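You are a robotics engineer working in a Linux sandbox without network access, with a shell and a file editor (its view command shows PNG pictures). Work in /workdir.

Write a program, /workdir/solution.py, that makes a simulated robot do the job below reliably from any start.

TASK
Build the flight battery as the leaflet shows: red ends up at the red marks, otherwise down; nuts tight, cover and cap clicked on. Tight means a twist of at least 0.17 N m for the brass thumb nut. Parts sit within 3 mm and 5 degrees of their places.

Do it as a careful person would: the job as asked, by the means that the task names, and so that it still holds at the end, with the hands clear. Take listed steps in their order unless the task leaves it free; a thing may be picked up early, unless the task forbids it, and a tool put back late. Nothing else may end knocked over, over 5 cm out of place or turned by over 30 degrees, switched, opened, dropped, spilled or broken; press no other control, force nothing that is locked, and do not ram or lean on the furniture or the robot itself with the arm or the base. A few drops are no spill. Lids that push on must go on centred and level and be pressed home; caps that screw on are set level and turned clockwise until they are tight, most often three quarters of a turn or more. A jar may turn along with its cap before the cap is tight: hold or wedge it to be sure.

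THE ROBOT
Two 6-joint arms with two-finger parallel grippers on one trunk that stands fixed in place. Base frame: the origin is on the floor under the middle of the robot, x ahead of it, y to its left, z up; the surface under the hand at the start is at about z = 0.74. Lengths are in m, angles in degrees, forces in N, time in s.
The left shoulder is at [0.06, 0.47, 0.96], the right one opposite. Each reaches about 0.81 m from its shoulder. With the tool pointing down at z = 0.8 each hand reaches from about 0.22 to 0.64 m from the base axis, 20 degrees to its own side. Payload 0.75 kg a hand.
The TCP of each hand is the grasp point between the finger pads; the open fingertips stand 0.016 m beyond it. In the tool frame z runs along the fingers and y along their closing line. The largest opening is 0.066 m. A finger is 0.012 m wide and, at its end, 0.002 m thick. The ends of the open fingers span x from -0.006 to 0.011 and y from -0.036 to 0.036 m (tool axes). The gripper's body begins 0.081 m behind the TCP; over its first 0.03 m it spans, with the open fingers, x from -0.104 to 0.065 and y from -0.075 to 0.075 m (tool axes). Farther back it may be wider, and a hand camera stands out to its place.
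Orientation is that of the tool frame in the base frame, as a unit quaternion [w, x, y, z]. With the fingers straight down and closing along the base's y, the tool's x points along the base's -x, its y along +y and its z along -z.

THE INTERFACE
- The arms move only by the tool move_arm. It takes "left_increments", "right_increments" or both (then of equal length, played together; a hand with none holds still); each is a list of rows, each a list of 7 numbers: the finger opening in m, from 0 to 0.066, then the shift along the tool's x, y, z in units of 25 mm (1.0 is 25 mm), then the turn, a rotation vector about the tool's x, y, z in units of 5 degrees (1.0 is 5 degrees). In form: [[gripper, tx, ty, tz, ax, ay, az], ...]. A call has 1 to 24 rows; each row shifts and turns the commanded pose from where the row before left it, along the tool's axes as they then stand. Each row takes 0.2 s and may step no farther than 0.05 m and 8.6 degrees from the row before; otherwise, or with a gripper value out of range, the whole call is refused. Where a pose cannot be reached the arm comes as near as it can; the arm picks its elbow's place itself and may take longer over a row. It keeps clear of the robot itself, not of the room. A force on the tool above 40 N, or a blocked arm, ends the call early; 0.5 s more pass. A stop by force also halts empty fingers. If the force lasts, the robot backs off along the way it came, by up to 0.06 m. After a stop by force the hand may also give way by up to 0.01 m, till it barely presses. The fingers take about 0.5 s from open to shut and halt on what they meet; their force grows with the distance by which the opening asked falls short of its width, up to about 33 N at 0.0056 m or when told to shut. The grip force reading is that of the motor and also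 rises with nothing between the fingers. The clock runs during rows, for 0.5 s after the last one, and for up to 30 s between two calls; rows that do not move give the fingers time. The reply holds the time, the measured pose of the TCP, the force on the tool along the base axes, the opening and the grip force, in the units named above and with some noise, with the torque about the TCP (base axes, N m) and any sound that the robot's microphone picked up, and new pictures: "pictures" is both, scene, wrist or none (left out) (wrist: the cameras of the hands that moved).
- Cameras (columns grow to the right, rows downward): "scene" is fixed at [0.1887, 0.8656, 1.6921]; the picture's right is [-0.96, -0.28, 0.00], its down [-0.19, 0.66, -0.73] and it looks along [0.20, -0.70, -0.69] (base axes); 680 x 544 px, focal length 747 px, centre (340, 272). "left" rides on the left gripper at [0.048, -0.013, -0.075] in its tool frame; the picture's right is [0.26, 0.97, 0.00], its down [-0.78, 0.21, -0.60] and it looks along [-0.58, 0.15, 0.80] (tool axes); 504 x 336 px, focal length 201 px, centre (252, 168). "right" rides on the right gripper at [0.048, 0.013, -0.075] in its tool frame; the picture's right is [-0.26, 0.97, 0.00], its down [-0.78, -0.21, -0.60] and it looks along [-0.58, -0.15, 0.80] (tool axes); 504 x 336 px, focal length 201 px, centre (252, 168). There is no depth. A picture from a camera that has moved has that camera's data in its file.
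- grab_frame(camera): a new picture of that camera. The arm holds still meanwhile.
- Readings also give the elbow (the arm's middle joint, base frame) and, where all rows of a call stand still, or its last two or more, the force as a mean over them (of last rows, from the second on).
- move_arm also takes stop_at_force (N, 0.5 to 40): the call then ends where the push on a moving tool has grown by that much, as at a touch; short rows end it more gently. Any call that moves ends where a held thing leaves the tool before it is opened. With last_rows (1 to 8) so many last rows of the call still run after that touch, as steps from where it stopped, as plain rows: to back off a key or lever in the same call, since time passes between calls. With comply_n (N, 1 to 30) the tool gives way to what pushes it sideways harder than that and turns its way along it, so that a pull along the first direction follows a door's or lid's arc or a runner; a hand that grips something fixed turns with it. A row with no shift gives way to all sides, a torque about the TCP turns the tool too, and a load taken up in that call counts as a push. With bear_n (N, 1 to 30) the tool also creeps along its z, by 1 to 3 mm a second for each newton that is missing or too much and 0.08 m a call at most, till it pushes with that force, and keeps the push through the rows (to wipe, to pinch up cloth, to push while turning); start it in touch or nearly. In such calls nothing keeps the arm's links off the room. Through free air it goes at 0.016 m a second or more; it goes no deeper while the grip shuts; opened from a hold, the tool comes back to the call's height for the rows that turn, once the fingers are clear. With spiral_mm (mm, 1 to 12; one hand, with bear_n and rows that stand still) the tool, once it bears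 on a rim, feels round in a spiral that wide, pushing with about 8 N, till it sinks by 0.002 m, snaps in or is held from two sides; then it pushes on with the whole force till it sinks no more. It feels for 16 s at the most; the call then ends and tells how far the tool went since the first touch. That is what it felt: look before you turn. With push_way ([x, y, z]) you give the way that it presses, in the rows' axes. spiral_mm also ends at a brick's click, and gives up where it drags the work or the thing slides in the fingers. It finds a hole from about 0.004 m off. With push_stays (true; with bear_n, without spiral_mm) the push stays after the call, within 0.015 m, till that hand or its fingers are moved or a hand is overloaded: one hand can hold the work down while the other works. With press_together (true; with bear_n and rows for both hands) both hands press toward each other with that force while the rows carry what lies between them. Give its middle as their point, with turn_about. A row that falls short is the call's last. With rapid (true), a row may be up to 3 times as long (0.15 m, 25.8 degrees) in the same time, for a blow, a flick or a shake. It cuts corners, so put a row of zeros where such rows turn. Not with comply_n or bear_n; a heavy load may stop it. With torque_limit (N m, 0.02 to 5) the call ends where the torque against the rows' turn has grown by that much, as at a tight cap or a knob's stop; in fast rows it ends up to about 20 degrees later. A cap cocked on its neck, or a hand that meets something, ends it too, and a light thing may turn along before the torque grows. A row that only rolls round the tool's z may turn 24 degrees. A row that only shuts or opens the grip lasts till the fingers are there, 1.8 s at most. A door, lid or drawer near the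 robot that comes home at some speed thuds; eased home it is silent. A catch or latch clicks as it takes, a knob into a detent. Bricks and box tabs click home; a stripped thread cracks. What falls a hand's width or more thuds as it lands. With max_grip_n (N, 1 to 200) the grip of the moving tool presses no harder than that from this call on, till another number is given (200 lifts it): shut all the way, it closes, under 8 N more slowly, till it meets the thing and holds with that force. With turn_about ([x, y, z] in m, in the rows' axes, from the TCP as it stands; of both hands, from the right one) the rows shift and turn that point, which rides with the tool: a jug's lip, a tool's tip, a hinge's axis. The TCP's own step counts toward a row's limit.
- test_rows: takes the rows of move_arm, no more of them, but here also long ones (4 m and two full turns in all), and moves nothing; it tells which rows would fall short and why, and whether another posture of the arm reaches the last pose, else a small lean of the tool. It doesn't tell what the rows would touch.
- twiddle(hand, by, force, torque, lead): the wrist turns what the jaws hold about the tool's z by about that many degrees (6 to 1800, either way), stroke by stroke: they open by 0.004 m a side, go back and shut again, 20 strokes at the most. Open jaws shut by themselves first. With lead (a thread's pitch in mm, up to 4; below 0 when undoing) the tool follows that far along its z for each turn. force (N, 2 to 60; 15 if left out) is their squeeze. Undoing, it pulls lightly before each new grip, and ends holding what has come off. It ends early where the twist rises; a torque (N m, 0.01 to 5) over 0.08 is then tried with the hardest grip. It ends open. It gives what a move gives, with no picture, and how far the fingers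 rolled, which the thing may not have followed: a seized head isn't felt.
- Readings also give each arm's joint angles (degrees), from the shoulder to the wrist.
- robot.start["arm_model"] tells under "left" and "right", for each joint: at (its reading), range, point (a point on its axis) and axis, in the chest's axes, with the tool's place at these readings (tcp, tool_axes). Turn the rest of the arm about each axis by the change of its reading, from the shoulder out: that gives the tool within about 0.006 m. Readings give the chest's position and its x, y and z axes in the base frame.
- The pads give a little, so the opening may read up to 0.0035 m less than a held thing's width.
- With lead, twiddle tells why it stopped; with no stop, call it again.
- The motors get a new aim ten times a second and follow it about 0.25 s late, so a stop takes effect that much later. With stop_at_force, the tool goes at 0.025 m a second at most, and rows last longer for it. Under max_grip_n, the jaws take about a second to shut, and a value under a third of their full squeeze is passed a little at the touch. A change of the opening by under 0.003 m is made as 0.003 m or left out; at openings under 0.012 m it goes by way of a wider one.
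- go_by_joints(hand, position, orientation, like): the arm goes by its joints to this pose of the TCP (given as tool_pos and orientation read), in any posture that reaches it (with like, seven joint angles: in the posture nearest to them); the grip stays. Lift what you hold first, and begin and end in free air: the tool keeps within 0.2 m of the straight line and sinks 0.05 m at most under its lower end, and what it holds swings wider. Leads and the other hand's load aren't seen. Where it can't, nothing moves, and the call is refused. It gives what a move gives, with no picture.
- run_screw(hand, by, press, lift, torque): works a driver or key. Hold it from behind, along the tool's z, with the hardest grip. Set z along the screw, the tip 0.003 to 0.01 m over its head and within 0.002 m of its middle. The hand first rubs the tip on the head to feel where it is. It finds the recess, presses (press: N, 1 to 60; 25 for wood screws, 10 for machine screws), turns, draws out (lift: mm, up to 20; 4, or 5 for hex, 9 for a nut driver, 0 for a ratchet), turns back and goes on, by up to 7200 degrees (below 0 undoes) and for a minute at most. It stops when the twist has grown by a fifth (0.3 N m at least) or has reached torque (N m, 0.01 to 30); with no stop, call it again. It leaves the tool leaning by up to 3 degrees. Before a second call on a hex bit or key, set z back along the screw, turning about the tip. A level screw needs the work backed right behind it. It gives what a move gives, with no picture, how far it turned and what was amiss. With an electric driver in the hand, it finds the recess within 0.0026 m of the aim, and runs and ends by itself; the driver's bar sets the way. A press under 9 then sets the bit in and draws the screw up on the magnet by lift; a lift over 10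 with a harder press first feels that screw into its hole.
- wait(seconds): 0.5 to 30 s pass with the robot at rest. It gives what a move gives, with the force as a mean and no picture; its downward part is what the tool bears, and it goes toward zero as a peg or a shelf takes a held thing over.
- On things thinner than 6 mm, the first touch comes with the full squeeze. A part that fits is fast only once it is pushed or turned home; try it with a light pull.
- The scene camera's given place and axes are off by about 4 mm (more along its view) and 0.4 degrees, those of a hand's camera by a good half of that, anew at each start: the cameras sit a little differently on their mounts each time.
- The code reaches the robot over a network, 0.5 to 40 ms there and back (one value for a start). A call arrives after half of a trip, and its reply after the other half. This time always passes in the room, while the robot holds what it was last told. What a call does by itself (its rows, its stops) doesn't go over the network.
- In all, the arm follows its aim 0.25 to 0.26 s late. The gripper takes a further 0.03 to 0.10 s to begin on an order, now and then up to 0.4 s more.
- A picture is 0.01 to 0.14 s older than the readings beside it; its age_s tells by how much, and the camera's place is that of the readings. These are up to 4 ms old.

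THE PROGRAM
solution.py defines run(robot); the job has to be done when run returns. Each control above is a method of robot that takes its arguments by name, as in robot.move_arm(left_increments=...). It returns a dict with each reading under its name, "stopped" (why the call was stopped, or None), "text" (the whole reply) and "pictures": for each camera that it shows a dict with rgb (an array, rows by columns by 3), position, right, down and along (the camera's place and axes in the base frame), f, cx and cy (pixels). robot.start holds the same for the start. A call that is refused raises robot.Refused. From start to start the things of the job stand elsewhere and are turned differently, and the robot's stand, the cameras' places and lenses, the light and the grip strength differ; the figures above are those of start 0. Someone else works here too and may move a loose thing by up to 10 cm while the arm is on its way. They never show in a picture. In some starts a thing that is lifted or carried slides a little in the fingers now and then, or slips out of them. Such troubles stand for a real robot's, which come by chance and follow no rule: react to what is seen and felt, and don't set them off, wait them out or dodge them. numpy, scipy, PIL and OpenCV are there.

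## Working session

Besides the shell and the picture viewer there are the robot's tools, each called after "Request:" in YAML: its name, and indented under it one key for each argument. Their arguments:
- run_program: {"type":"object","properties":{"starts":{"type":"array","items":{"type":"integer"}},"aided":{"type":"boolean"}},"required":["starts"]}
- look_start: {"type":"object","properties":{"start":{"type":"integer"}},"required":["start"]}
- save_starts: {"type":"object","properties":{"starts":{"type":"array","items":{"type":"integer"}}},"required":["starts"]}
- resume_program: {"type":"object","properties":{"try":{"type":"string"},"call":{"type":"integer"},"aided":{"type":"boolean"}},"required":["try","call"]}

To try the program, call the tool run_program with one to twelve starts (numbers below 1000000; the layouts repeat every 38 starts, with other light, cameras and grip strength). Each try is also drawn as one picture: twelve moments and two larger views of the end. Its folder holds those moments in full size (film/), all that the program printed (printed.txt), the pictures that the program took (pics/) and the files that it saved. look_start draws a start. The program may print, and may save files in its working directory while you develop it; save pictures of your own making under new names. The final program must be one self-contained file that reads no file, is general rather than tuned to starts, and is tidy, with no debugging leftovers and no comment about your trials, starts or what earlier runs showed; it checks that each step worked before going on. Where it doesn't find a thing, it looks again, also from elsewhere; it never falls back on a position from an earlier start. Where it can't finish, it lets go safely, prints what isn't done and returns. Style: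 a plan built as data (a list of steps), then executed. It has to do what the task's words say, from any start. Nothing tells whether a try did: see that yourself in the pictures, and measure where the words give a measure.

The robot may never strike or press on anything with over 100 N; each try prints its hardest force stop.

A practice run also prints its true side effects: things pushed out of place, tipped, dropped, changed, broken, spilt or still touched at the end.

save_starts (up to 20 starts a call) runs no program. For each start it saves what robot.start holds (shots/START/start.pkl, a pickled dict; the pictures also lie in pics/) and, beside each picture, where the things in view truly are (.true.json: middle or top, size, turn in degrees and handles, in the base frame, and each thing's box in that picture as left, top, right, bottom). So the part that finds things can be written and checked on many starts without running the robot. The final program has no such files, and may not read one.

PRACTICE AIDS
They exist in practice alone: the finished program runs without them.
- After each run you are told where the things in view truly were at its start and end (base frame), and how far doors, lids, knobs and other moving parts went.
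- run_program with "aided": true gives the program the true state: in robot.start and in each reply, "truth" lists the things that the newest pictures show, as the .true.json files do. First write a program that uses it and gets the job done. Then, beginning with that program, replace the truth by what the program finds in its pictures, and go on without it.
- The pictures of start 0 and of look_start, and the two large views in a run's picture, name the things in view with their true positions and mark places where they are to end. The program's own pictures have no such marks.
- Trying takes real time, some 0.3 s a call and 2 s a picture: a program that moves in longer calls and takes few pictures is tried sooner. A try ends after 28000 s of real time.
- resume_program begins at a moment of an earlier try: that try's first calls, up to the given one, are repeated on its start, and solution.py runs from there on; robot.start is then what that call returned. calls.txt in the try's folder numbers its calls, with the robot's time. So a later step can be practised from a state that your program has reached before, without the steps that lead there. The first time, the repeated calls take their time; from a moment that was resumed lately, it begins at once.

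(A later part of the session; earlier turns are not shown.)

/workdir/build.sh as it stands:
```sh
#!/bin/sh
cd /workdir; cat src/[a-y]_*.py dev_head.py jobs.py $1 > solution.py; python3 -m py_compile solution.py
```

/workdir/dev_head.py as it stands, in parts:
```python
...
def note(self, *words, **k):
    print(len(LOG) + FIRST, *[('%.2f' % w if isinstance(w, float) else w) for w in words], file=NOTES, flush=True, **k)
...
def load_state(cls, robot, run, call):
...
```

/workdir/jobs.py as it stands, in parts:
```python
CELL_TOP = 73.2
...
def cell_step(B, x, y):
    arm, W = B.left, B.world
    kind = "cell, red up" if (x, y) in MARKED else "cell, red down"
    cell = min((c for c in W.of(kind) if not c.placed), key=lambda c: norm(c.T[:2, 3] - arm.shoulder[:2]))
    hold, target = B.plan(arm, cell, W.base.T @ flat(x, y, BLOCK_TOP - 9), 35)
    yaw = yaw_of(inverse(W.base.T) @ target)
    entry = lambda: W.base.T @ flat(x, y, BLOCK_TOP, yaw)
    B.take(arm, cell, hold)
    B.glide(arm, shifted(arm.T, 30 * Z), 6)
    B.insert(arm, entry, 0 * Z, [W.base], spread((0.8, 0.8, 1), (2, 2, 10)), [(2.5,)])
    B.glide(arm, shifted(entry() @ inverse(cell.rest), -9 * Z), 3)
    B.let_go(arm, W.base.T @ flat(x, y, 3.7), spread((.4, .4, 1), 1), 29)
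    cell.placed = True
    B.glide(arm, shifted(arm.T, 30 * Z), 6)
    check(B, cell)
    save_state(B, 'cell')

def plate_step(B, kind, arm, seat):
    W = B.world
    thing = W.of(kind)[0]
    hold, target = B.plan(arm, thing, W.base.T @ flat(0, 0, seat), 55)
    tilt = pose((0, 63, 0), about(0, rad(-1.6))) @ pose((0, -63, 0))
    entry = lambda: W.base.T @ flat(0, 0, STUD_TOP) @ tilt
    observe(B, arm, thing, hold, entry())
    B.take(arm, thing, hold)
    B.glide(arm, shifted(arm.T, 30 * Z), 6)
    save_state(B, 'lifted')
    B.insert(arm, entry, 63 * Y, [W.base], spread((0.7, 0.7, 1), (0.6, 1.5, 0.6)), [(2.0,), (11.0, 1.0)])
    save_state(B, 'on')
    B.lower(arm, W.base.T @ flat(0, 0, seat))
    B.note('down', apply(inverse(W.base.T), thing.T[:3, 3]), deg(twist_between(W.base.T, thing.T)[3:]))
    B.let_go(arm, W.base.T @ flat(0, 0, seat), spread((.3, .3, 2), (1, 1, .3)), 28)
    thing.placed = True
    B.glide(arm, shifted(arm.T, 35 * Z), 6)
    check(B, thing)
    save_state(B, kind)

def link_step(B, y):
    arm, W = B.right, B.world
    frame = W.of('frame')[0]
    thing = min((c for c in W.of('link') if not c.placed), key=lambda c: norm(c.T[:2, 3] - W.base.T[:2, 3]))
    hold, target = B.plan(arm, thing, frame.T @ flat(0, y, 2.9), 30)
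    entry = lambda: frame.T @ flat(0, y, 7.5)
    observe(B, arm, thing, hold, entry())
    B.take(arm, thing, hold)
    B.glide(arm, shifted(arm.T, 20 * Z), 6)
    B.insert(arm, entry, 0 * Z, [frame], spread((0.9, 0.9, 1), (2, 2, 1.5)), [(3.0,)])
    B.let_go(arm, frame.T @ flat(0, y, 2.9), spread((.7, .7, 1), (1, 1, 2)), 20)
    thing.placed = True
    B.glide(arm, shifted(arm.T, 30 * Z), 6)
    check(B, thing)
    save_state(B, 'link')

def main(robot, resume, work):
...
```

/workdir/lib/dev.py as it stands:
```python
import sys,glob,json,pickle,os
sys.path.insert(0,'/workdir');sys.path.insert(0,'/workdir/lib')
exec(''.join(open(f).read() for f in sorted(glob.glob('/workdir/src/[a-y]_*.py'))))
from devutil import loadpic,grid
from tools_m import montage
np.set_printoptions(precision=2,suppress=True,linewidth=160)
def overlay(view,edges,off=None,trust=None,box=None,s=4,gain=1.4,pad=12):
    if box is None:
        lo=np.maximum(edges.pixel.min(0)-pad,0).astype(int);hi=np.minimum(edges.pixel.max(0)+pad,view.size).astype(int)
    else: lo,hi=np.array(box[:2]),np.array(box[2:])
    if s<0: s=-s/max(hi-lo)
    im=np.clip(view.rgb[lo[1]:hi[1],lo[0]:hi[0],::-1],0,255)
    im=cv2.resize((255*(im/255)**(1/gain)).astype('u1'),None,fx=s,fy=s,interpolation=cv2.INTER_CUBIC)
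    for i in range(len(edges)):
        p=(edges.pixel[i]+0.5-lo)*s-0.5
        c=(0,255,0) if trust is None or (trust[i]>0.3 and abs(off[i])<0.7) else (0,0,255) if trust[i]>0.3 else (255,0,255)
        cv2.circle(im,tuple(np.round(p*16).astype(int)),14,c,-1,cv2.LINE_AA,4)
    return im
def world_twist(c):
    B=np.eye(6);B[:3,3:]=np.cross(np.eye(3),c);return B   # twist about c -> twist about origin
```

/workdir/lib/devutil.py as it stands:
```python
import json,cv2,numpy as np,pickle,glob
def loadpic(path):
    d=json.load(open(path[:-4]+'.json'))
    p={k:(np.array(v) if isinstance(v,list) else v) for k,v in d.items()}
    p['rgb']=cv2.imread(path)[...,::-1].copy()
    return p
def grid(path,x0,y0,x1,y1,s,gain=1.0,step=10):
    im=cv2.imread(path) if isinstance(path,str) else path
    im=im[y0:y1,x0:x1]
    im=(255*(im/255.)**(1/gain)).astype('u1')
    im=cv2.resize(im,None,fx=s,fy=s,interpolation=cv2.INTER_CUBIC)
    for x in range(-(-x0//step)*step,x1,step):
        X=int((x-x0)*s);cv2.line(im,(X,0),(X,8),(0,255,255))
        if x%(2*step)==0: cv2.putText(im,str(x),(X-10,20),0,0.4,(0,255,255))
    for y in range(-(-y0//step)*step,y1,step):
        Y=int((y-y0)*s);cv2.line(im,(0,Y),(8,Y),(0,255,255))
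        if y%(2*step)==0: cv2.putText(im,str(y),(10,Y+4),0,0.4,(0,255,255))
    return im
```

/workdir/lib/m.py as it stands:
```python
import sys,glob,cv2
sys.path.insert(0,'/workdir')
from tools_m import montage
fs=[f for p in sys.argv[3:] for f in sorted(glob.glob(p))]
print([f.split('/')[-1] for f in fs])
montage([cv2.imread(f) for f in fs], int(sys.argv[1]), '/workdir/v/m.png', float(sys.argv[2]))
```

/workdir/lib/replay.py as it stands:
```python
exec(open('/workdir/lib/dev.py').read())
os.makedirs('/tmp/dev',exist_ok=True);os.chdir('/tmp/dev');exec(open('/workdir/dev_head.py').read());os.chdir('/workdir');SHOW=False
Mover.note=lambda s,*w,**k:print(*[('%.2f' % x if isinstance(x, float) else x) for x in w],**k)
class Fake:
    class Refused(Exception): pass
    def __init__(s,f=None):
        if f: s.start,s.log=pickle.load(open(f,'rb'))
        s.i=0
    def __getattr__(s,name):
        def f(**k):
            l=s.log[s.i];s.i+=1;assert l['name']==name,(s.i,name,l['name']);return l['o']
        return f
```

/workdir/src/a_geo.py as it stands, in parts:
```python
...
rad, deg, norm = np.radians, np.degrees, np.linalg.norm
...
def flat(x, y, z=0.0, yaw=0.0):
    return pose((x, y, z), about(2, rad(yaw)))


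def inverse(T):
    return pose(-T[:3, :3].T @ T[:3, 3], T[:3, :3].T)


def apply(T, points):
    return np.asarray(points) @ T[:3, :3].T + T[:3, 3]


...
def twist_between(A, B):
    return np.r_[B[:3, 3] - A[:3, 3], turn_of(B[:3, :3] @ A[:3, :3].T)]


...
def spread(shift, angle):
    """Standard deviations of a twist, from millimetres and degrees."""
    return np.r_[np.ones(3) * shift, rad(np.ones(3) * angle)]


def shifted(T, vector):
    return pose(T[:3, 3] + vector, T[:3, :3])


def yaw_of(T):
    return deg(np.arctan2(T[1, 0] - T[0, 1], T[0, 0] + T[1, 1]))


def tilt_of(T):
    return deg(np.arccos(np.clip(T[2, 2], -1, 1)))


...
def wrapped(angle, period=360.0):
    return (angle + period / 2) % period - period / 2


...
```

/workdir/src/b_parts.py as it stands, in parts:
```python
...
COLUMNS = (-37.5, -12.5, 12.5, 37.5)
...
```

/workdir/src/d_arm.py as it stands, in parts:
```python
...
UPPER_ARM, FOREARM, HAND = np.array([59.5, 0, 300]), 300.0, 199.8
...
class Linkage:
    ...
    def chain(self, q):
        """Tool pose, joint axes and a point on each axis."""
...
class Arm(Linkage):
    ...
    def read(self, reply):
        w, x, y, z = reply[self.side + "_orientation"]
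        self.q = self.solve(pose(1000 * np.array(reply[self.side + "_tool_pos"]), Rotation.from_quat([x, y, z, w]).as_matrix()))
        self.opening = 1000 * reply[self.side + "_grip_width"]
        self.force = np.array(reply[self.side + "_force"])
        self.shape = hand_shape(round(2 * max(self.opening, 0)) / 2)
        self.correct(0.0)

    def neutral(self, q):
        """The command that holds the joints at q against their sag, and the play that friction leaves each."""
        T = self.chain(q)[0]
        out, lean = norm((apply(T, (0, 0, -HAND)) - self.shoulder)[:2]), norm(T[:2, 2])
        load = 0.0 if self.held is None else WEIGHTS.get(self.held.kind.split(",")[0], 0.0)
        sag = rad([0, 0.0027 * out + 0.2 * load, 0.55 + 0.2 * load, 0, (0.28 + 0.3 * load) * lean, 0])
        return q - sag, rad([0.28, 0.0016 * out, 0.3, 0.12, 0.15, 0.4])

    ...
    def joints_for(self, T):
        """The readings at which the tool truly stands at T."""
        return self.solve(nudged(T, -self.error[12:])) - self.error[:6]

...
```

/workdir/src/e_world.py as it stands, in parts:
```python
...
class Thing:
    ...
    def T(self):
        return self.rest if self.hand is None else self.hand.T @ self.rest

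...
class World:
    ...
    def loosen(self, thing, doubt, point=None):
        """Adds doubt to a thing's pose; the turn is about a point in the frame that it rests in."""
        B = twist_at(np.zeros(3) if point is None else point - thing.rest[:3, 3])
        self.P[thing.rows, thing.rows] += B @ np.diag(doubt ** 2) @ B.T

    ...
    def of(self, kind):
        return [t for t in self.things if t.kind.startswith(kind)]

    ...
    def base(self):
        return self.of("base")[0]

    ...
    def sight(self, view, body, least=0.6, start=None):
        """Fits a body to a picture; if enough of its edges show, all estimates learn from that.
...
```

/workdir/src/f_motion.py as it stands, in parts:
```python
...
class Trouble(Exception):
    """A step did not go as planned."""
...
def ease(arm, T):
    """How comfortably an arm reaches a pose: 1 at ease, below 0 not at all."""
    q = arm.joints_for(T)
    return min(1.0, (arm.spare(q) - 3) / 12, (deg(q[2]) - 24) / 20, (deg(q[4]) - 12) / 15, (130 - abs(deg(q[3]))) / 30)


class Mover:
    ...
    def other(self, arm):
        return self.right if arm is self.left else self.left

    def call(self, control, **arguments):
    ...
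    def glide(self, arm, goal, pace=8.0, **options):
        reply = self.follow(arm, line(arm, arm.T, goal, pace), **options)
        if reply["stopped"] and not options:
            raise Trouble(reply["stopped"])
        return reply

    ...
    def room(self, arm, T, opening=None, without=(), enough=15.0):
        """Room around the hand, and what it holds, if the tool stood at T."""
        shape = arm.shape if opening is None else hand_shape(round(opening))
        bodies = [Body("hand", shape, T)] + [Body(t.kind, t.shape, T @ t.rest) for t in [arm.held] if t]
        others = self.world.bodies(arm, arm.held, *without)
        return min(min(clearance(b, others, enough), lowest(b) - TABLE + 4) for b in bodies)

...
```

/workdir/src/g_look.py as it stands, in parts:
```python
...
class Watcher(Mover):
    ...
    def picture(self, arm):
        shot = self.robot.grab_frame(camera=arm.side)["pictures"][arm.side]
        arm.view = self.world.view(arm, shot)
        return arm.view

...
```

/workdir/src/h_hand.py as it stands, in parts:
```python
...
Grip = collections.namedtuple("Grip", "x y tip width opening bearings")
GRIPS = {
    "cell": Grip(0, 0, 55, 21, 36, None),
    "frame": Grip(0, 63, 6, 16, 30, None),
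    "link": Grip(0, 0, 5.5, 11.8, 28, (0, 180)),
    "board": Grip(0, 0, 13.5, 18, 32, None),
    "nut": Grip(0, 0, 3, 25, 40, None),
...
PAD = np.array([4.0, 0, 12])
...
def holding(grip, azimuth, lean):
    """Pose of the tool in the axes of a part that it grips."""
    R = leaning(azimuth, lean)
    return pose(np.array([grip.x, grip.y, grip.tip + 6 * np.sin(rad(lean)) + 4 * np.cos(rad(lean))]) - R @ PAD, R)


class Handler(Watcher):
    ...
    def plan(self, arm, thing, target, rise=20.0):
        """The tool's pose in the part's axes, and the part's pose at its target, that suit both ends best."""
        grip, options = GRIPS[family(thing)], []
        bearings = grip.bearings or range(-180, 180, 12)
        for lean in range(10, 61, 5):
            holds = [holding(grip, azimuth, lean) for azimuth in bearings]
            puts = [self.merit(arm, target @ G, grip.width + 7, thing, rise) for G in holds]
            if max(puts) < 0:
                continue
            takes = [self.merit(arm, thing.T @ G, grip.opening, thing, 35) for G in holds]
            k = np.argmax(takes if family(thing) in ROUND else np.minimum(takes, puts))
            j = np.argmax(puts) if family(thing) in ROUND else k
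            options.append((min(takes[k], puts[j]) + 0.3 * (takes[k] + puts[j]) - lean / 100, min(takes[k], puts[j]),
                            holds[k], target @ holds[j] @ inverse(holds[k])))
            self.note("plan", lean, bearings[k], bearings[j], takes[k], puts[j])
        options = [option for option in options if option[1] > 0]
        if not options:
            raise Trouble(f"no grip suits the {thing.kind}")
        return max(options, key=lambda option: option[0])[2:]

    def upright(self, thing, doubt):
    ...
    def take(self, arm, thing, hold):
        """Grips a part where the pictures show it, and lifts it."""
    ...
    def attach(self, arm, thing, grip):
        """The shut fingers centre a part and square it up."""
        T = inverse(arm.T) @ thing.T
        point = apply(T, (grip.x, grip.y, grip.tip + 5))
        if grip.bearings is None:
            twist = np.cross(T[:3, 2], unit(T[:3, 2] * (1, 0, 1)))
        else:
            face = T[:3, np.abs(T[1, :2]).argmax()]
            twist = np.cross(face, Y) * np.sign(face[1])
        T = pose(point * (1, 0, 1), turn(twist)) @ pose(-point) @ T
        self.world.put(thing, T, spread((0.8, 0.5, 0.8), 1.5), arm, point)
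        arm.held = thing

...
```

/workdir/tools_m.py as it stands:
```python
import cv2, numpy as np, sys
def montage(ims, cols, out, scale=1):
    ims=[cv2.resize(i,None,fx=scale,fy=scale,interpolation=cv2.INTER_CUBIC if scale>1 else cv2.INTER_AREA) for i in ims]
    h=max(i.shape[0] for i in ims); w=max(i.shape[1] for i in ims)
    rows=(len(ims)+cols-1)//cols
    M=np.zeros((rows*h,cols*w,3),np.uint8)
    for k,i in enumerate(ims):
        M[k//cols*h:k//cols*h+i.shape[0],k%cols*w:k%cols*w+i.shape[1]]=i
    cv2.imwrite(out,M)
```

Request:
resume_program:
  try: "019_start0"
  call: 288

```text
start 0: the program ran to its end; ended at 402 s after 0 calls; force stops 0; side effects: none; picture: runs/020_start0/film.png
truly, at the start (base frame, m): round cell middle [0.47, 0.285, 0.781], turned 112.0 degrees; round cell middle [0.517, 0.304, 0.781], turned 112.0 degrees; round cell middle [0.489, 0.239, 0.781], turned 112.0 degrees; round cell middle [0.536, 0.257, 0.781], turned 112.0 degrees; round cell middle [0.508, 0.192, 0.781], turned 112.0 degrees; round cell middle [0.554, 0.211, 0.781], turned 112.0 degrees; round cell middle [0.527, 0.146, 0.781], turned 112.0 degrees; round cell middle [0.573, 0.165, 0.781], turned 112.0 degrees; link frame middle [0.654, 0.259, 0.748], turned -97.0 degrees; copper link middle [0.441, -0.114, 0.746], turned -103.0 degrees; copper link middle [0.456, -0.213, 0.746], turned -78.0 degrees; copper link middle [0.357, -0.18, 0.746], turned -128.0 degrees; copper link middle [0.404, -0.354, 0.746], turned -99.0 degrees; balance board middle [0.557, -0.256, 0.756], turned -85.0 degrees; brass thumb nut middle [0.487, -0.383, 0.747], turned -71.0 degrees; brass thumb nut middle [0.612, -0.416, 0.747], turned -109.0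 degrees
truly, at the end (base frame, m): round cell middle [0.588, -0.068, 0.786], turned 146.0 degrees; round cell middle [0.563, -0.042, 0.786], turned -174.0 degrees; round cell middle [0.564, -0.068, 0.786], turned 147.0 degrees; round cell middle [0.588, -0.018, 0.786], turned -173.0 degrees; round cell middle [0.588, -0.044, 0.786], turned 42.0 degrees; round cell middle [0.563, -0.018, 0.786], turned 162.0 degrees; round cell middle [0.563, 0.007, 0.786], turned -162.0 degrees; link frame middle [0.576, -0.03, 0.829], turned -90.0 degrees; copper link middle [0.456, -0.213, 0.746], turned -78.0 degrees; copper link middle [0.357, -0.18, 0.746], turned -128.0 degrees; copper link middle [0.404, -0.354, 0.746], turned -99.0 degrees; balance board middle [0.557, -0.256, 0.756], turned -85.0 degrees; brass thumb nut middle [0.487, -0.383, 0.747], turned -71.0 degrees; brass thumb nut middle [0.612, -0.416, 0.747], turned -109.0 degrees; battery cover middle [0.659, -0.237, 0.78], turned -89.0 degrees; battery base middle [0.576, -0.031, 0.799], turned -90.0 degrees
TROUBLE no grip suits the link
0 0.0033704620000000185
```

```bash
cd /workdir && cat > t1.py <<'E'
exec(open('lib/replay.py').read())
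B = load_state(Handler, Fake(), '019', 288); W = B.world
frame = W.of('frame')[0]
for t in W.things: print(t.kind, t.T[:3,3], round(yaw_of(t.T)))
link = W.of('link')[0]
for arm in B.arms:
  for y in (37.5, -37.5):
    target = frame.T @ flat(0, y, 2.9)
    for az in (0, 90, -90):
        out = []
        for lean in range(20, 66, 5):
            G = holding(GRIPS['link'], az, lean); T = target @ G
            out.append('%d: %.2f %.1f' % (lean, min(ease(arm, T), ease(arm, shifted(T, 30*Z))), B.room(arm, T, 19 if az == 0 else 29, (link, B.other(arm)), 6.0)))
        print(arm.side, y, az, ' | '.join(out))
E
python3 t1.py
```

```text
base [578.08 -28.4  747.25] 0
link [ 459.95 -211.2   739.89] 13
link [ 444.42 -112.23  739.97] -13
frame [578.16 -28.1  820.49] 0
rack [522.6  226.51 740.12] 23
board [ 560.79 -253.24  740.06] 6
cover [ 663.12 -233.59  739.93] 1
link [ 361.35 -178.99  739.93] -38
link [ 408.67 -351.88  739.96] -9
nut [ 492.37 -381.06  740.01] 2
cap [ 727.09 -337.94  739.99] 0
nut [ 617.34 -413.36  740.01] 1
cell, red up [565.41   9.41 750.87] 0
cell, red down [590.09   9.72 750.84] 0
cell, red down [590.37 -40.06 750.95] 1
cell, red down [565.33 -15.78 750.6 ] 1
cell, red down [566.15 -65.46 750.2 ] 1
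cell, red up [590.59 -15.48 750.74] 0
cell, red up [591.36 -65.16 750.78] 0
cell, red up [565.92 -40.36 750.58] 1
left 37.5 0 20: -0.88 0.8 | 25: -0.88 0.8 | 30: -0.88 0.8 | 35: -0.88 0.7 | 40: -0.65 0.8 | 45: 0.03 0.8 | 50: 0.21 0.8 | 55: 0.29 0.8 | 60: 0.31 0.8 | 65: 0.27 0.9
left 37.5 90 20: -0.88 4.0 | 25: -0.88 4.3 | 30: -0.88 4.8 | 35: -0.88 5.0 | 40: -0.91 4.7 | 45: -0.98 3.6 | 50: -1.07 -0.9 | 55: -1.15 -5.3 | 60: -1.30 -8.9 | 65: -1.47 -5.1
left 37.5 -90 20: -0.88 4.0 | 25: -0.88 4.3 | 30: -0.88 4.8 | 35: -0.88 5.0 | 40: -0.88 4.7 | 45: -0.88 4.3 | 50: -0.30 3.8 | 55: -0.15 3.6 | 60: -0.11 3.7 | 65: -0.13 3.2
left -37.5 0 20: -0.88 0.8 | 25: -0.88 0.8 | 30: -0.88 0.8 | 35: -0.88 0.7 | 40: -0.88 0.8 | 45: -0.94 0.8 | 50: -1.04 0.8 | 55: -1.15 0.8 | 60: -1.26 0.8 | 65: -1.39 0.9
left -37.5 90 20: -0.88 4.0 | 25: -0.88 4.3 | 30: -0.88 4.8 | 35: -0.88 5.0 | 40: -0.93 4.7 | 45: -1.00 4.3 | 50: -1.07 3.8 | 55: -1.28 3.6 | 60: -1.48 3.7 | 65: -1.67 3.2
left -37.5 -90 20: -0.88 4.0 | 25: -0.88 4.3 | 30: -0.88 4.8 | 35: -0.88 5.0 | 40: -0.88 4.7 | 45: -0.94 3.4 | 50: -1.04 -0.3 | 55: -1.15 -4.6 | 60: -1.26 -8.2 | 65: -1.39 -4.4
right 37.5 0 20: -0.92 0.8 | 25: -0.92 0.8 | 30: -0.92 0.8 | 35: -0.92 0.7 | 40: -0.92 0.8 | 45: -0.93 0.8 | 50: -0.27 0.8 | 55: -0.09 0.8 | 60: -0.03 0.8 | 65: -0.04 0.9
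right 37.5 90 20: -0.92 4.0 | 25: -0.92 4.3 | 30: -0.92 4.8 | 35: -0.92 5.0 | 40: -0.92 4.7 | 45: -0.93 3.6 | 50: -1.03 -0.9 | 55: -0.78 -5.3 | 60: -0.56 -8.9 | 65: -0.52 -5.1
right 37.5 -90 20: -0.92 4.0 | 25: -0.92 4.3 | 30: -0.92 4.8 | 35: -0.92 5.0 | 40: -0.92 4.7 | 45: -0.99 4.3 | 50: -1.14 3.8 | 55: -1.34 3.6 | 60: -1.52 3.7 | 65: -1.69 3.2
right -37.5 0 20: -0.92 0.8 | 25: 0.13 0.8 | 30: 0.64 0.8 | 35: 0.89 0.7 | 40: 1.00 0.8 | 45: 1.00 0.8 | 50: 1.00 0.8 | 55: 1.00 0.8 | 60: 1.00 0.8 | 65: 1.00 0.9
right -37.5 90 20: -0.92 4.0 | 25: -0.92 4.3 | 30: -0.92 4.8 | 35: 0.14 5.0 | 40: 0.34 4.7 | 45: 0.45 4.3 | 50: 0.49 3.8 | 55: 0.49 3.6 | 60: 0.45 3.7 | 65: 0.37 3.2
right -37.5 -90 20: -0.92 4.0 | 25: -0.92 4.3 | 30: -0.92 4.8 | 35: -0.92 5.0 | 40: -0.92 4.7 | 45: -0.97 3.4 | 50: -1.06 -0.3 | 55: -1.15 -4.6 | 60: -1.31 -8.2 | 65: -1.47 -4.4
```

```bash
cd /workdir && cat > t1.py <<'E'
exec(open('lib/replay.py').read())
B = load_state(Handler, Fake(), '019', 288); W = B.world
frame = W.of('frame')[0]
for arm in B.arms:
  print(deg(arm.error[:6]))
  for y in (37.5, 12.5):
    target = frame.T @ flat(0, y, 2.9)
    for az in (0, -61.6 * arm.sign, -90*arm.sign):
        for lean in (35, 45, 55, 65):
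            G = holding(GRIPS['link'], az, lean); T = target @ G
            print(arm.side, y, az, lean, deg(arm.joints_for(T)), round(norm(apply(T, (0,0,-HAND)) - arm.shoulder)), round(ease(arm,T),2))
E
python3 t1.py; python3 - <<'E'
import pickle
s=pickle.load(open('/workdir/shots/0/start.pkl','rb'))
print([ (j['range']) for j in s['arm_model']['right']['joints']] if 'joints' in s['arm_model']['right'] else s['arm_model']['right'])
E
```

```text
[ 1.45 -0.07 -0.26 -3.09  0.84 -2.42]
left 37.5 0 35 [-50.56  74.03  11.48  30.3   71.67 -50.24] 613 -0.88
left 37.5 0 45 [-52.68  64.6   34.65  44.36  56.34 -64.85] 593 0.03
left 37.5 0 55 [-54.57  61.49  46.34  61.68  49.67 -81.62] 577 0.29
left 37.5 0 65 [-56.12  61.7   52.37  79.5   49.03 -98.29] 567 0.27
left 37.5 -61.6 35 [-39.23  59.16  41.05 -14.51  48.    33.69] 585 0.49
left 37.5 -61.6 45 [-38.06  53.2   57.35 -30.48  31.25  49.65] 558 0.98
left 37.5 -61.6 55 [-36.98  51.08  67.38 -62.71  22.01  81.79] 535 0.67
left 37.5 -61.6 65 [ -36.07   51.49   73.63 -102.64   24.03  121.57] 519 0.8
left 37.5 -90 35 [-34.98  74.11  11.48 -26.34  74.66  61.  ] 622 -0.88
left 37.5 -90 45 [-32.73  74.62  14.55 -36.97  68.29  67.93] 605 -0.8
left 37.5 -90 55 [-30.73  66.83  35.58 -53.07  58.06  85.15] 592 -0.15
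left 37.5 -90 65 [-29.11  66.6   42.32 -68.54  56.54  99.14] 584 -0.13
left 12.5 0 35 [-52.04  74.18  11.48  30.85  72.22 -51.68] 632 -0.88
left 12.5 0 45 [-54.13  76.16  11.48  40.95  66.23 -57.76] 613 -0.93
left 12.5 0 55 [-55.99  69.79  29.58  56.71  55.55 -73.84] 598 -0.4
left 12.5 0 65 [-57.51  68.15  39.11  74.09  52.2  -90.4 ] 588 -0.26
left 12.5 -61.6 35 [-41.11  67.13  25.23 -11.63  55.03  28.66] 601 -0.18
left 12.5 -61.6 45 [-40.06  57.31  49.2  -25.46  33.73  42.89] 573 0.64
left 12.5 -61.6 55 [-39.09  54.25  60.97 -54.72  21.87  72.11] 550 0.66
left 12.5 -61.6 65 [-38.27  54.17  68.01 -98.3   21.55 115.52] 533 0.64
left 12.5 -90 35 [-36.86  74.22  11.48 -25.76  73.65  59.37] 637 -0.88
left 12.5 -90 45 [-34.7   76.2   11.48 -35.96  68.18  65.29] 619 -0.93
left 12.5 -90 55 [-32.79  76.27  16.5  -48.33  62.11  74.88] 605 -0.94
left 12.5 -90 65 [-31.23  71.66  31.98 -65.48  56.42  92.41] 596 -0.55
[ 0.29 -0.08  0.23  0.03 -1.84 -2.94]
right 37.5 0 35 [ 49.83  74.13  10.99 -27.34  74.24  55.83] 626 -0.92
right 37.5 0 45 [ 51.9   76.14  10.99 -37.4   68.03  62.01] 606 -0.93
right 37.5 0 55 [ 53.75  66.13  36.48 -55.6   54.92  82.09] 591 -0.09
right 37.5 0 65 [ 55.27  65.46  44.16 -73.38  52.75  98.83] 580 -0.04
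right 37.5 61.6 35 [ 38.74  64.71  29.56  16.09  55.69 -25.88] 598 0.02
right 37.5 61.6 45 [ 37.61  56.38  50.57  30.73  36.26 -40.75] 570 0.72
right 37.5 61.6 55 [ 36.58  53.61  61.78  60.45  25.43 -70.4 ] 547 0.9
right 37.5 61.6 65 [  35.7    53.69   68.56  101.35   25.77 -111.11] 531 0.92
right 37.5 90 35 [ 34.55  74.19  10.99  29.3   76.95 -55.34] 634 -0.92
right 37.5 90 45 [ 32.35  76.19  10.99  39.56  71.72 -61.21] 617 -0.93
right 37.5 90 55 [ 30.4   74.38  19.82  52.62  64.73 -72.37] 604 -0.78
right 37.5 90 65 [ 28.82  71.29  32.24  68.85  60.32 -88.24] 595 -0.52
right 12.5 0 35 [ 48.3   73.98  10.99 -26.75  73.67  54.34] 607 -0.92
right 12.5 0 45 [ 50.39  61.81  39.74 -42.18  55.94  71.3 ] 587 0.27
right 12.5 0 55 [ 52.26  59.41  50.06 -60.16  50.06  88.62] 571 0.47
right 12.5 0 65 [ 53.8   59.87  55.69 -78.59  50.   105.98] 560 0.43
right 12.5 61.6 35 [ 36.81  58.04  42.78  18.91  50.01 -30.76] 582 0.58
right 12.5 61.6 45 [ 35.56  52.54  58.17  35.66  34.16 -47.46] 555 1.0
right 12.5 61.6 55 [ 34.41  50.62  67.84  67.63  25.82 -79.32] 532 0.92
right 12.5 61.6 65 [  33.44   51.15   73.88  104.97   28.24 -116.49] 516 0.83
right 12.5 90 35 [ 32.64  74.09  10.99  29.87  77.98 -57.  ] 620 -0.92
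right 12.5 90 45 [ 30.34  72.13  19.08  41.18  69.95 -65.64] 604 -0.59
right 12.5 90 55 [ 28.31  66.53  35.69  56.54  61.77 -81.17] 591 -0.13
right 12.5 90 65 [ 26.66  66.54  41.95  71.53  60.59 -94.53] 583 -0.13
{'at': [52.35, 18.47, 0.0, 71.3, 0.02, 91.46, 51.96], 'range': [[-175.0, 175.0], [-104.0, 70.0], [0.0, 0.0], [2.0, 178.0], [-175.0, 175.0], [-105.0, 126.0], [-175.0, 175.0]], 'point': [[0.06, -0.47, -0.0481], [0.06, -0.47, 0.0], [0.06, -0.47, 0.0], [0.1526, -0.35, 0.2657], [0.2747, -0.1917, 0.2665], [0.3358, -0.1125, 0.2669], [0.3344, -0.1143, 0.1622]], 'axis': [[0.0, 0.0, 1.0], [-0.7917, 0.6109, 0.0], [0.0, 0.0, 0.0], [-0.7917, 0.6109, 0.0], [0.6109, 0.7917, 0.004], [-0.7917, 0.6109, 0.0004], [-0.0134, -0.0167, -0.9998]], 'slides': [False, False, False, False, False, False, False], 'tcp': [0.3332, -0.1158, 0.0672], 'tool_axes': [[-0.9999, -0.0059, 0.0127], [-0.0061, 0.9998, -0.0167], [-0.0126, -0.0167, -0.9998]]}
```

```bash
cd /workdir && python3 - <<'E'
s=open('src/h_hand.py').read()
s=s.replace('"link": Grip(0, 0, 5.5, 11.8, 28, (0, 180)),','"link": Grip(0, 0, 5, 24.8, 37, (61.6, -118.4)),')
s=s.replace("        if grip.bearings is None:\n            twist","        if thing.kind != \"cover\":\n            twist")
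open('src/h_hand.py','w').write(s)
E
cat > ex.py <<'E'
def work(B):
    arm, W = B.right, B.world
    frame = W.of('frame')[0]
    thing = W.of('link')[1]
    hold, target = B.plan(arm, thing, frame.T @ flat(0, 37.5, 2.9), 30)
    B.take(arm, thing, hold)
    B.glide(arm, shifted(arm.T, 10 * Z), 6)
    for k in range(6):
        W.loosen(thing, spread(1, 6), PAD)
        v = B.picture(arm)
        B.note('held', W.sight(v, thing), v.share, arm.opening, twist_between(inverse(hold), thing.rest)[:3], deg(twist_between(inverse(hold), thing.rest)[3:]))
        B.call('wait', seconds=1 + 2 * k)
def run(robot): main(robot, ('019', 288), work)
E
./build.sh ex.py
```

```text
(no output)
```

Request:
resume_program:
  try: "019_start0"
  call: 288

```text
start 0: the program ran to its end; ended at 402 s after 0 calls; force stops 0; side effects: none; picture: runs/021_start0/film.png
truly, at the start (base frame, m): round cell middle [0.47, 0.285, 0.781], turned 112.0 degrees; round cell middle [0.517, 0.304, 0.781], turned 112.0 degrees; round cell middle [0.489, 0.239, 0.781], turned 112.0 degrees; round cell middle [0.536, 0.257, 0.781], turned 112.0 degrees; round cell middle [0.508, 0.192, 0.781], turned 112.0 degrees; round cell middle [0.554, 0.211, 0.781], turned 112.0 degrees; round cell middle [0.527, 0.146, 0.781], turned 112.0 degrees; round cell middle [0.573, 0.165, 0.781], turned 112.0 degrees; link frame middle [0.654, 0.259, 0.748], turned -97.0 degrees; copper link middle [0.441, -0.114, 0.746], turned -103.0 degrees; copper link middle [0.456, -0.213, 0.746], turned -78.0 degrees; copper link middle [0.357, -0.18, 0.746], turned -128.0 degrees; copper link middle [0.404, -0.354, 0.746], turned -99.0 degrees; balance board middle [0.557, -0.256, 0.756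], turned -85.0 degrees; brass thumb nut middle [0.487, -0.383, 0.747], turned -71.0 degrees; brass thumb nut middle [0.612, -0.416, 0.747], turned -109.0 degrees
truly, at the end (base frame, m): round cell middle [0.588, -0.068, 0.786], turned 146.0 degrees; round cell middle [0.563, -0.042, 0.786], turned -174.0 degrees; round cell middle [0.564, -0.068, 0.786], turned 147.0 degrees; round cell middle [0.588, -0.018, 0.786], turned -173.0 degrees; round cell middle [0.588, -0.044, 0.786], turned 42.0 degrees; round cell middle [0.563, -0.018, 0.786], turned 162.0 degrees; round cell middle [0.563, 0.007, 0.786], turned -162.0 degrees; round cell middle [0.588, 0.007, 0.786], turned 149.0 degrees; link frame middle [0.576, -0.03, 0.829], turned -90.0 degrees; copper link middle [0.456, -0.213, 0.746], turned -78.0 degrees; copper link middle [0.357, -0.18, 0.746], turned -128.0 degrees; copper link middle [0.404, -0.354, 0.746], turned -99.0 degrees; balance board middle [0.557, -0.256, 0.756], turned -85.0 degrees; brass thumb nut middle [0.487, -0.383, 0.747], turned -71.0 degrees; brass thumb nut middle [0.612, -0.416, 0.747], turned -109.0 degrees; battery cover middle [0.659, -0.237, 0.78], turned -89.0 degrees
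TROUBLE no grip suits the link
0 0.02525208000000001
```

```bash
cd /workdir && cat runs/021_start0/notes.txt | cut -c1-220;  python3 lib/m.py 4 0.8 'runs/021_start0/fit_*'
```

```text
288 plan 40 61.60 61.60 -1.32 0.02
288 plan 45 61.60 61.60 -1.90 0.07
288 plan 50 61.60 61.60 -2.10 0.18
288 plan 55 61.60 61.60 -2.20 0.19
288 plan 60 61.60 61.60 -2.25 0.12
288 STATE end
[]Traceback (most recent call last):
  File "/workdir/lib/m.py", line 6, in <module>
    montage([cv2.imread(f) for f in fs], int(sys.argv[1]), '/workdir/v/m.png', float(sys.argv[2]))
    ~~~~~~~^^^^^^^^^^^^^^^^^^^^^^^^^^^^^^^^^^^^^^^^^^^^^^^^^^^^^^^^^^^^^^^^^^^^^^^^^^^^^^^^^^^^^^^
  File "/workdir/tools_m.py", line 4, in montage
    h=max(i.shape[0] for i in ims); w=max(i.shape[1] for i in ims)
ValueError: max() iterable argument is empty
```

```bash
cd /workdir && python3 - <<'E'
s=open('src/f_motion.py').read()
s=s.replace("(130 - abs(deg(q[3]))) / 30","(165 - abs(deg(q[3]))) / 50")
open('src/f_motion.py','w').write(s)
s=open('src/d_arm.py').read()
s=s.replace('''        T = self.chain(q)[0]
        out, lean = norm((apply(T, (0, 0, -HAND)) - self.shoulder)[:2]), norm(T[:2, 2])
''','''        T, axes, _ = self.chain(q)
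        out, levers = norm((apply(T, (0, 0, -HAND)) - self.shoulder)[:2]), axes[3:5] @ np.cross(Z, T[:3, 2])
''')
s=s.replace("0.55 + 0.2 * load, 0, (0.28 + 0.3 * load) * lean, 0])","0.55 + 0.2 * load, *(0.28 + 0.3 * load) * levers, 0])")
open('src/d_arm.py','w').write(s)
E
cat > t1.py <<'E'
exec(open('lib/replay.py').read())
B = load_state(Handler, Fake(), '019', 288); W = B.world
frame = W.of('frame')[0]; arm=B.right
for link in W.of('link'):
    print(link.T[:3,3], yaw_of(link.T))
    for lean in (35,40,45,50):
        G = holding(GRIPS['link'], 61.6, lean); T = link.T @ G; P = frame.T @ flat(0,37.5,2.9) @ G
        print(lean, deg(arm.joints_for(T)), round(ease(arm,T),2), round(B.room(arm, T, 37, (link, B.left), 6.0),1), round(ease(arm,P),2), round(B.room(arm, P, 31, (link, B.left), 6.0),1))
E
python3 t1.py
```

```text
[ 459.95 -211.2   739.89] 12.764084518469717
35 [  21.22   35.14  109.04   66.73   31.69 -108.  ] 1.0 6.0 0.02 0.3
40 [  19.46   35.88  110.96   78.62   34.16 -120.9 ] 1.0 6.0 0.47 0.3
45 [  17.75   37.06  112.49   88.19   37.91 -131.6 ] 1.0 6.0 0.71 0.6
50 [  16.12   38.65  113.63   95.47   42.57 -140.11] 1.0 6.0 0.87 0.9
[ 444.42 -112.23  739.97] -12.534449324340887
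35 [ 40.87  36.49 105.96  59.78   7.08 -63.29] -0.33 6.0 0.02 0.3
40 [  40.57   36.53  109.42  137.63    9.68 -141.33] -0.15 6.0 0.47 0.3
45 [  40.27   37.08  112.4   156.91   17.35 -160.83] 0.16 6.0 0.71 0.6
50 [  39.98   38.17  114.89  163.05   25.64 -167.22] -0.02 6.0 0.87 0.9
[ 361.35 -178.99  739.93] -37.797281840637794
35 [  51.23   26.77  128.87 -115.58   19.04  142.77] 0.47 6.0 0.02 0.3
40 [  52.56   27.84  131.43 -129.51   25.68  157.96] 0.71 6.0 0.47 0.3
45 [  53.91   29.5   133.56 -136.78   33.3   166.69] 0.03 6.0 0.71 0.6
50 [  55.25   31.76  135.24 -140.76   41.36  172.34] -0.45 6.0 0.87 0.9
[ 408.67 -351.88  739.96] -8.690305707716208
35 [   4.65   24.1   135.82  100.85   27.56 -141.4 ] 1.0 6.0 0.02 0.3
40 [   2.3    25.76  137.55  109.49   33.51 -152.43] 1.0 6.0 0.47 0.3
45 [  -0.05   27.99  138.88  114.69   40.1  -160.32] 0.56 6.0 0.71 0.6
50 [  -2.35   30.76  139.76  117.68   46.97 -166.29] 0.06 6.0 0.87 0.9
```

```bash
cd /workdir && sed -i 's/Grip(0, 0, 5, 24.8, 37/Grip(0, 0, 6, 24.8, 37/' src/h_hand.py && sed -i "s/W.of('link')\[1\]/W.of('link')[0]/; s/flat(0, 37.5, 2.9)/flat(0, 37.5, 4.5)/" ex.py && ./build.sh ex.py
```

```text
(no output)
```

Request:
resume_program:
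  try: "019_start0"
  call: 288

```text
start 0: the program ran to its end; ended at 458 s after 27 calls; force stops 0; side effects: pack link1 is still touched; picture: runs/022_start0/film.png
truly, at the start (base frame, m): round cell middle [0.47, 0.285, 0.781], turned 112.0 degrees; round cell middle [0.517, 0.304, 0.781], turned 112.0 degrees; round cell middle [0.489, 0.239, 0.781], turned 112.0 degrees; round cell middle [0.536, 0.257, 0.781], turned 112.0 degrees; round cell middle [0.508, 0.192, 0.781], turned 112.0 degrees; round cell middle [0.554, 0.211, 0.781], turned 112.0 degrees; round cell middle [0.527, 0.146, 0.781], turned 112.0 degrees; round cell middle [0.573, 0.165, 0.781], turned 112.0 degrees; link frame middle [0.654, 0.259, 0.748], turned -97.0 degrees; copper link middle [0.441, -0.114, 0.746], turned -103.0 degrees; copper link middle [0.456, -0.213, 0.746], turned -78.0 degrees; copper link middle [0.357, -0.18, 0.746], turned -128.0 degrees; copper link middle [0.404, -0.354, 0.746], turned -99.0 degrees; balance board middle [0.557, -0.256, 0.756], turned -85.0 degrees; brass thumb nut middle [0.487, -0.383, 0.747], turned -71.0 degrees; brass thumb nut middle [0.612, -0.416, 0.747], turned -109.0 degrees
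truly, at the end (base frame, m): round cell middle [0.588, -0.068, 0.786], turned 146.0 degrees; round cell middle [0.563, -0.042, 0.786], turned -174.0 degrees; round cell middle [0.564, -0.068, 0.786], turned 147.0 degrees; round cell middle [0.588, -0.018, 0.786], turned -173.0 degrees; round cell middle [0.588, -0.044, 0.786], turned 42.0 degrees; round cell middle [0.563, -0.018, 0.786], turned 162.0 degrees; round cell middle [0.563, 0.007, 0.786], turned -162.0 degrees; round cell middle [0.588, 0.007, 0.786], turned 149.0 degrees; link frame middle [0.576, -0.03, 0.829], turned -90.0 degrees; copper link middle [0.441, -0.114, 0.746], turned -103.0 degrees; copper link middle [0.456, -0.214, 0.76], turned -78.0 degrees; copper link middle [0.357, -0.18, 0.746], turned -128.0 degrees; copper link middle [0.404, -0.354, 0.746], turned -99.0 degrees; balance board middle [0.557, -0.256, 0.756], turned -85.0 degrees; brass thumb nut middle [0.612, -0.416, 0.747], turned -109.0 degrees; battery cover middle [0.659, -0.237, 0.78], turned -89.0 degrees
27 0.5494342219999999
```

```bash
cd /workdir && cat runs/022_start0/notes.txt | cut -c1-220;  python3 lib/m.py 5 0.6 'runs/022_start0/fit_*'
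```

```text
288 plan 35 61.60 61.60 1.08 0.01
288 plan 40 61.60 61.60 1.06 0.42
288 plan 45 61.60 61.60 1.05 0.55
288 plan 50 61.60 61.60 1.03 0.59
288 plan 55 61.60 61.60 1.02 0.56
288 plan 60 61.60 61.60 1.02 0.51
291 seen 0.97 [ 459.51 -211.11  739.79]
293 settle 0 -12.27 293 [ 4.58  1.4   0.    0.55 -0.91  0.03]
294 settle 1 -13.12 294 [1.43 1.36 0.   0.51 0.17 0.34]
295 settle 2 -15.37 295 [-1.29  0.04  0.   -0.03  0.98  0.68]
296 settle 3 -14.55 296 [-0.13 -0.7   0.   -0.07  0.94  0.17]
297 settle 0 -0.26 297 [-1.86  0.59 -0.26  0.01  0.16  0.39]
298 settle 1 0.06 298 [-1.42  0.14  0.06 -0.19  0.01  0.4 ]
299 settle 2 0.66 299 [ 1.32  0.1   0.66  0.02 -0.45 -0.41]
300 settle 3 0.59 300 [-0.63  0.59  0.59  0.08 -0.03  0.21]
301 at grip True 0.91 [ 0.33 -0.78 -0.68 -0.    0.   -0.  ]
302 shut 23.60 [ 0.06 -0.85 -0.87 -0.    0.    0.  ]
304 held True 0.69 23.60 [-1.35 -0.27  0.1 ] [-0.28 -0.72 -0.38]
306 held True 0.67 23.60 [-1.39 -0.28  0.19] [-0.05 -0.73 -0.31]
308 held True 0.71 23.60 [-1.42 -0.24  0.28] [-0.27 -0.74 -0.38]
310 held True 0.81 23.60 [-1.48 -0.29  0.4 ] [ 0.14 -0.63 -0.14]
312 held True 0.83 23.60 [-1.5  -0.28  0.42] [ 0.59 -0.71  0.09]
314 held True 0.82 23.60 [-1.49 -0.24  0.41] [ 0.16 -0.63 -0.06]
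315 STATE end
['fit_0291_r_link.jpg', 'fit_0293_r_link.jpg', 'fit_0301_r_link.jpg', 'fit_0304_r_link.jpg', 'fit_0306_r_link.jpg', 'fit_0308_r_link.jpg', 'fit_0310_r_link.jpg', 'fit_0312_r_link.jpg', 'fit_0314_r_link.jpg']
```

```bash
cd /workdir && cat > lib/layouts.py <<'E'
def layouts():
    out = {}
    for d in sorted(glob.glob('/workdir/shots/*'), key=lambda d: int(d.split('/')[-1])):
        n = int(d.split('/')[-1]); things = out.setdefault(n % 38, {})
        for f in glob.glob(d + '/pics/*.true.json'):
            for t in json.load(open(f))['things']:
                things[(t['name'], tuple(np.round(t['centre'], 2)))] = t
    return {n: list(t.values()) for n, t in out.items()}
E
cat > t1.py <<'E'
exec(open('lib/dev.py').read()); exec(open('lib/layouts.py').read())
for n, ts in layouts().items():
    print(n, ' '.join('%s(%d,%d,%d)' % (t['name'].split()[-1], t['centre'][0]*1000, t['centre'][1]*1000, wrapped(t['yaw']+90)) for t in sorted(ts, key=lambda t: t['name']) if 'cell' not in t['name'] and 'leaf' not in t['name']), 'cells', np.mean([t['centre'] for t in ts if 'cell' in t['name']], 0)[:2]*1000)
E
python3 t1.py
```

```text
0 board(557,-256,5) nut(487,-383,19) nut(612,-416,-19) link(441,-114,-13) link(456,-213,12) link(357,-180,-38) link(404,-354,-9) frame(654,259,-7) cells [521.75 224.88]
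1 board(551,-258,-2) cover(632,-241,-1) nut(738,-355,38) nut(542,-418,-3) link(476,-161,16) link(364,-182,-28) link(452,-233,25) link(397,-318,3) frame(639,231,11) cells [465.  238.5]
2 board(559,-250,-4) nut(474,-384,-9) nut(541,-400,-8) link(407,-64,29) link(457,-132,19) link(431,-231,21) link(467,-279,16) frame(559,229,18) cells [394.5 110.5]
3 board(571,-257,2) nut(422,-295,15) nut(542,-415,-29) link(360,-84,-8) link(383,-145,-13) link(485,-185,16) link(487,-312,-22) frame(603,269,-14) cells [429.75 203.5 ]
4 board(548,-242,0) nut(467,-382,-10) nut(616,-375,0) link(425,-78,-4) link(384,-120,29) link(455,-222,-13) link(381,-330,31) frame(635,260,-1) cells [410.   163.88]
5 board(552,-264,-3) cover(656,-241,-5) nut(429,-375,-6) nut(429,-374,-6) nut(493,-381,-18) link(432,-147,21) link(445,-233,-3) link(382,-285,-25) link(352,-226,2) frame(665,219,0) cells [516.  252.5]
6 board(549,-242,4) nut(462,-396,16) nut(542,-372,1) link(434,-82,24) link(374,-129,-3) link(435,-292,-9) link(445,-347,-2) frame(634,201,1) cells [410.5  124.62]
7 board(548,-242,3) nut(509,-406,-6) nut(584,-380,-16) link(424,-154,-29) link(372,-206,12) link(426,-282,-9) link(431,-334,-6) frame(639,175,-10) cells [398.62  86.  ]
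8 board(548,-249,3) nut(449,-375,-9) nut(615,-408,18) link(401,-62,9) link(459,-178,-23) link(361,-181,9) link(404,-234,-24) frame(587,202,16) cells [420.  92.]
9 board(545,-229,-5) nut(547,-342,-12) nut(628,-398,-14) link(450,-168,-18) link(422,-246,-5) link(390,-199,-12) link(404,-323,-30) frame(602,197,-9) cells [388.   184.87]
10 board(545,-265,4) nut(560,-419,8) nut(622,-389,-21) link(469,-84,-38) link(375,-170,-26) link(468,-181,-8) link(362,-246,-26) frame(603,179,-1) cells [479.75 243.  ]
11 board(566,-264,0) nut(427,-340,3) nut(735,-342,-12) link(433,-123,-34) link(457,-229,34) link(367,-247,-17) link(410,-294,11) frame(591,260,-31) cells [416.25 195.  ]
12 board(542,-246,0) nut(574,-398,1) nut(631,-391,-7) link(445,-176,0) link(381,-172,16) link(413,-238,-34) link(452,-367,35) frame(657,223,14) cells [405.5 196. ]
13 board(569,-265,-4) nut(676,-311,30) nut(491,-402,-30) link(427,-125,15) link(365,-153,5) link(387,-219,31) link(480,-332,-13) frame(599,272,34) cells [467.33 177.44]
14 board(560,-245,0) nut(508,-411,-2) nut(562,-406,-7) link(395,-59,-18) link(404,-174,17) link(448,-219,14) link(474,-344,12) link(475,-344,12) frame(533,193,21) cells [391.   119.44]
15 board(550,-251,-5) nut(567,-419,-14) nut(547,-366,-1) link(472,-97,22) link(420,-183,21) link(343,-179,30) link(389,-262,-26) frame(584,258,-34) cells [403.62 164.75]
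16 board(586,-256,0) nut(531,-322,-12) nut(589,-382,-11) link(498,-160,-27) link(413,-142,13) link(469,-258,29) link(373,-328,-29) frame(661,205,3) cells [533.38 199.88]
17 board(559,-254,-8) nut(543,-367,-28) nut(562,-412,0) link(419,-91,26) link(363,-165,-24) link(422,-290,5) link(480,-312,39) frame(640,194,-9) cells [403.   164.12]
18 board(546,-265,-3) nut(486,-404,-3) nut(571,-382,-12) link(349,-67,29) link(411,-192,15) link(473,-284,25) link(393,-282,-11) frame(615,218,1) cells [456.38 210.37]
19 board(557,-244,-1) nut(498,-387,26) nut(717,-291,37) link(430,-68,-25) link(468,-157,-5) link(378,-209,-13) link(365,-292,19) frame(591,203,-28) cells [422.5  202.37]
```

```bash
cd /workdir && python3 - <<'E'
s=open('src/h_hand.py').read()
s=s.replace('''        options = [option for option in options if option[1] > 0]
        if not options:
            raise Trouble(f"no grip suits the {thing.kind}")
        return max(options, key=lambda option: option[0])[2:]
''','''        return max(options, key=lambda option: option[0] + 9 * (option[1] > 0), default=(0, -1, None, None))[1:]
''')
s=s.replace('''            self.note("plan", lean, bearings[k], bearings[j], takes[k], puts[j])\n''','')
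open('src/h_hand.py','w').write(s)
s=open('jobs.py').read()
s=s.replace("    hold, target = B.plan(arm, cell,","    score, hold, target = B.plan(arm, cell,")
s=s.replace("    hold, target = B.plan(arm, thing, W.base","    score, hold, target = B.plan(arm, thing, W.base")
s=s.replace('''    thing = min((c for c in W.of('link') if not c.placed), key=lambda c: norm(c.T[:2, 3] - W.base.T[:2, 3]))
    hold, target = B.plan(arm, thing, frame.T @ flat(0, y, 2.9), 30)
''','''    (score, hold, target), thing = max(((B.plan(arm, c, frame.T @ flat(0, y, 4.5), 30), c) for c in W.of('link') if not c.placed), key=lambda o: o[0][0])
    B.note('link', score, 180 - tilt_of(hold))
    if score < 0: raise Trouble('no grip')
''')
s=s.replace("(1, 1, 2)), 20)","(1, 1, 2)), 33)")
open('jobs.py','w').write(s)
E
cat > ex.py <<'E'
def work(B):
    for y in COLUMNS[::-1]: link_step(B, y)
    plate_step(B, 'board', B.right, CELL_TOP + 17)
def run(robot): main(robot, ('019', 288), work)
E
./build.sh ex.py
```

```text
(no output)
```

Request:
resume_program:
  try: "019_start0"
  call: 288

```text
start 0: the program ran to its end; ended at 443 s after 30 calls; force stops 0; side effects: none; picture: runs/023_start0/film.png
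truly, at the start (base frame, m): round cell middle [0.47, 0.285, 0.781], turned 112.0 degrees; round cell middle [0.517, 0.304, 0.781], turned 112.0 degrees; round cell middle [0.489, 0.239, 0.781], turned 112.0 degrees; round cell middle [0.536, 0.257, 0.781], turned 112.0 degrees; round cell middle [0.508, 0.192, 0.781], turned 112.0 degrees; round cell middle [0.554, 0.211, 0.781], turned 112.0 degrees; round cell middle [0.527, 0.146, 0.781], turned 112.0 degrees; round cell middle [0.573, 0.165, 0.781], turned 112.0 degrees; link frame middle [0.654, 0.259, 0.748], turned -97.0 degrees; copper link middle [0.441, -0.114, 0.746], turned -103.0 degrees; copper link middle [0.456, -0.213, 0.746], turned -78.0 degrees; copper link middle [0.357, -0.18, 0.746], turned -128.0 degrees; copper link middle [0.404, -0.354, 0.746], turned -99.0 degrees; balance board middle [0.557, -0.256, 0.756], turned -85.0 degrees; brass thumb nut middle [0.487, -0.383, 0.747], turned -71.0 degrees; brass thumb nut middle [0.612, -0.416, 0.747], turned -109.0 degrees
truly, at the end (base frame, m): round cell middle [0.588, -0.068, 0.786], turned 146.0 degrees; round cell middle [0.563, -0.042, 0.786], turned -174.0 degrees; round cell middle [0.564, -0.068, 0.786], turned 147.0 degrees; round cell middle [0.563, -0.018, 0.786], turned 162.0 degrees; round cell middle [0.563, 0.007, 0.786], turned -162.0 degrees; round cell middle [0.588, 0.007, 0.786], turned 149.0 degrees; link frame middle [0.575, -0.03, 0.829], turned -90.0 degrees; copper link middle [0.574, 0.007, 0.83], turned -91.0 degrees; copper link middle [0.357, -0.18, 0.746], turned -128.0 degrees; copper link middle [0.374, -0.407, 0.746], turned -87.0 degrees; balance board middle [0.557, -0.256, 0.756], turned -85.0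 degrees; brass thumb nut middle [0.487, -0.383, 0.747], turned -71.0 degrees; brass thumb nut middle [0.612, -0.416, 0.747], turned -109.0 degrees; battery cover middle [0.659, -0.237, 0.78], turned -89.0 degrees; thumb nut middle [0.47, -0.478, 0.749], turned -90.0 degrees; thumb nut middle [0.528, -0.478, 0.749], turned -90.0 degrees
TROUBLE the link is not where it was
30 1.777825791
```

```bash
cd /workdir && grep -v settle runs/023_start0/notes.txt | cut -c1-220
```

```text
288 link 0.55 45.00
289 post [537.27  66.27 935.42] [485.75 137.3  955.55] 0.75
293 seen 0.97 [ 459.71 -211.34  739.78]
298 at grip True 0.92 [ 0.52  0.04 -0.17 -0.   -0.   -0.  ]
299 shut 23.60 [ 0.81  0.55  0.11  0.   -0.   -0.  ]
304 watch right frame True 0.90 0.85; 304 watch right link True 0.87 16.49; 304 watch left frame True 0.68 1.30; 304 watch left link False 0.47 1.37; 304 
307 watch right frame True 0.77 2.00; 307 watch right link True 0.90 1.74; 307 watch left frame True 0.64 3.10; 307 watch left link False 0.46 2.50; 307 
310 feel [-1.07  0.51 -5.11] [ 0.55 -0.17  0.12]
313 seated link True 0.91 [-0.56 37.51 75.7 ] [-0.12 -0.16 -0.04] [578.18 -28.23 747.27]
314 seated link True 0.93 [-1.02 37.93 75.94] [-0.04  0.2  -0.84] [578.26 -28.34 747.25]
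314 STATE link
314 link 0.51 35.00
314 post [537.34  67.35 938.44] [485.53 138.39 957.79] 0.77
318 STATE end
```

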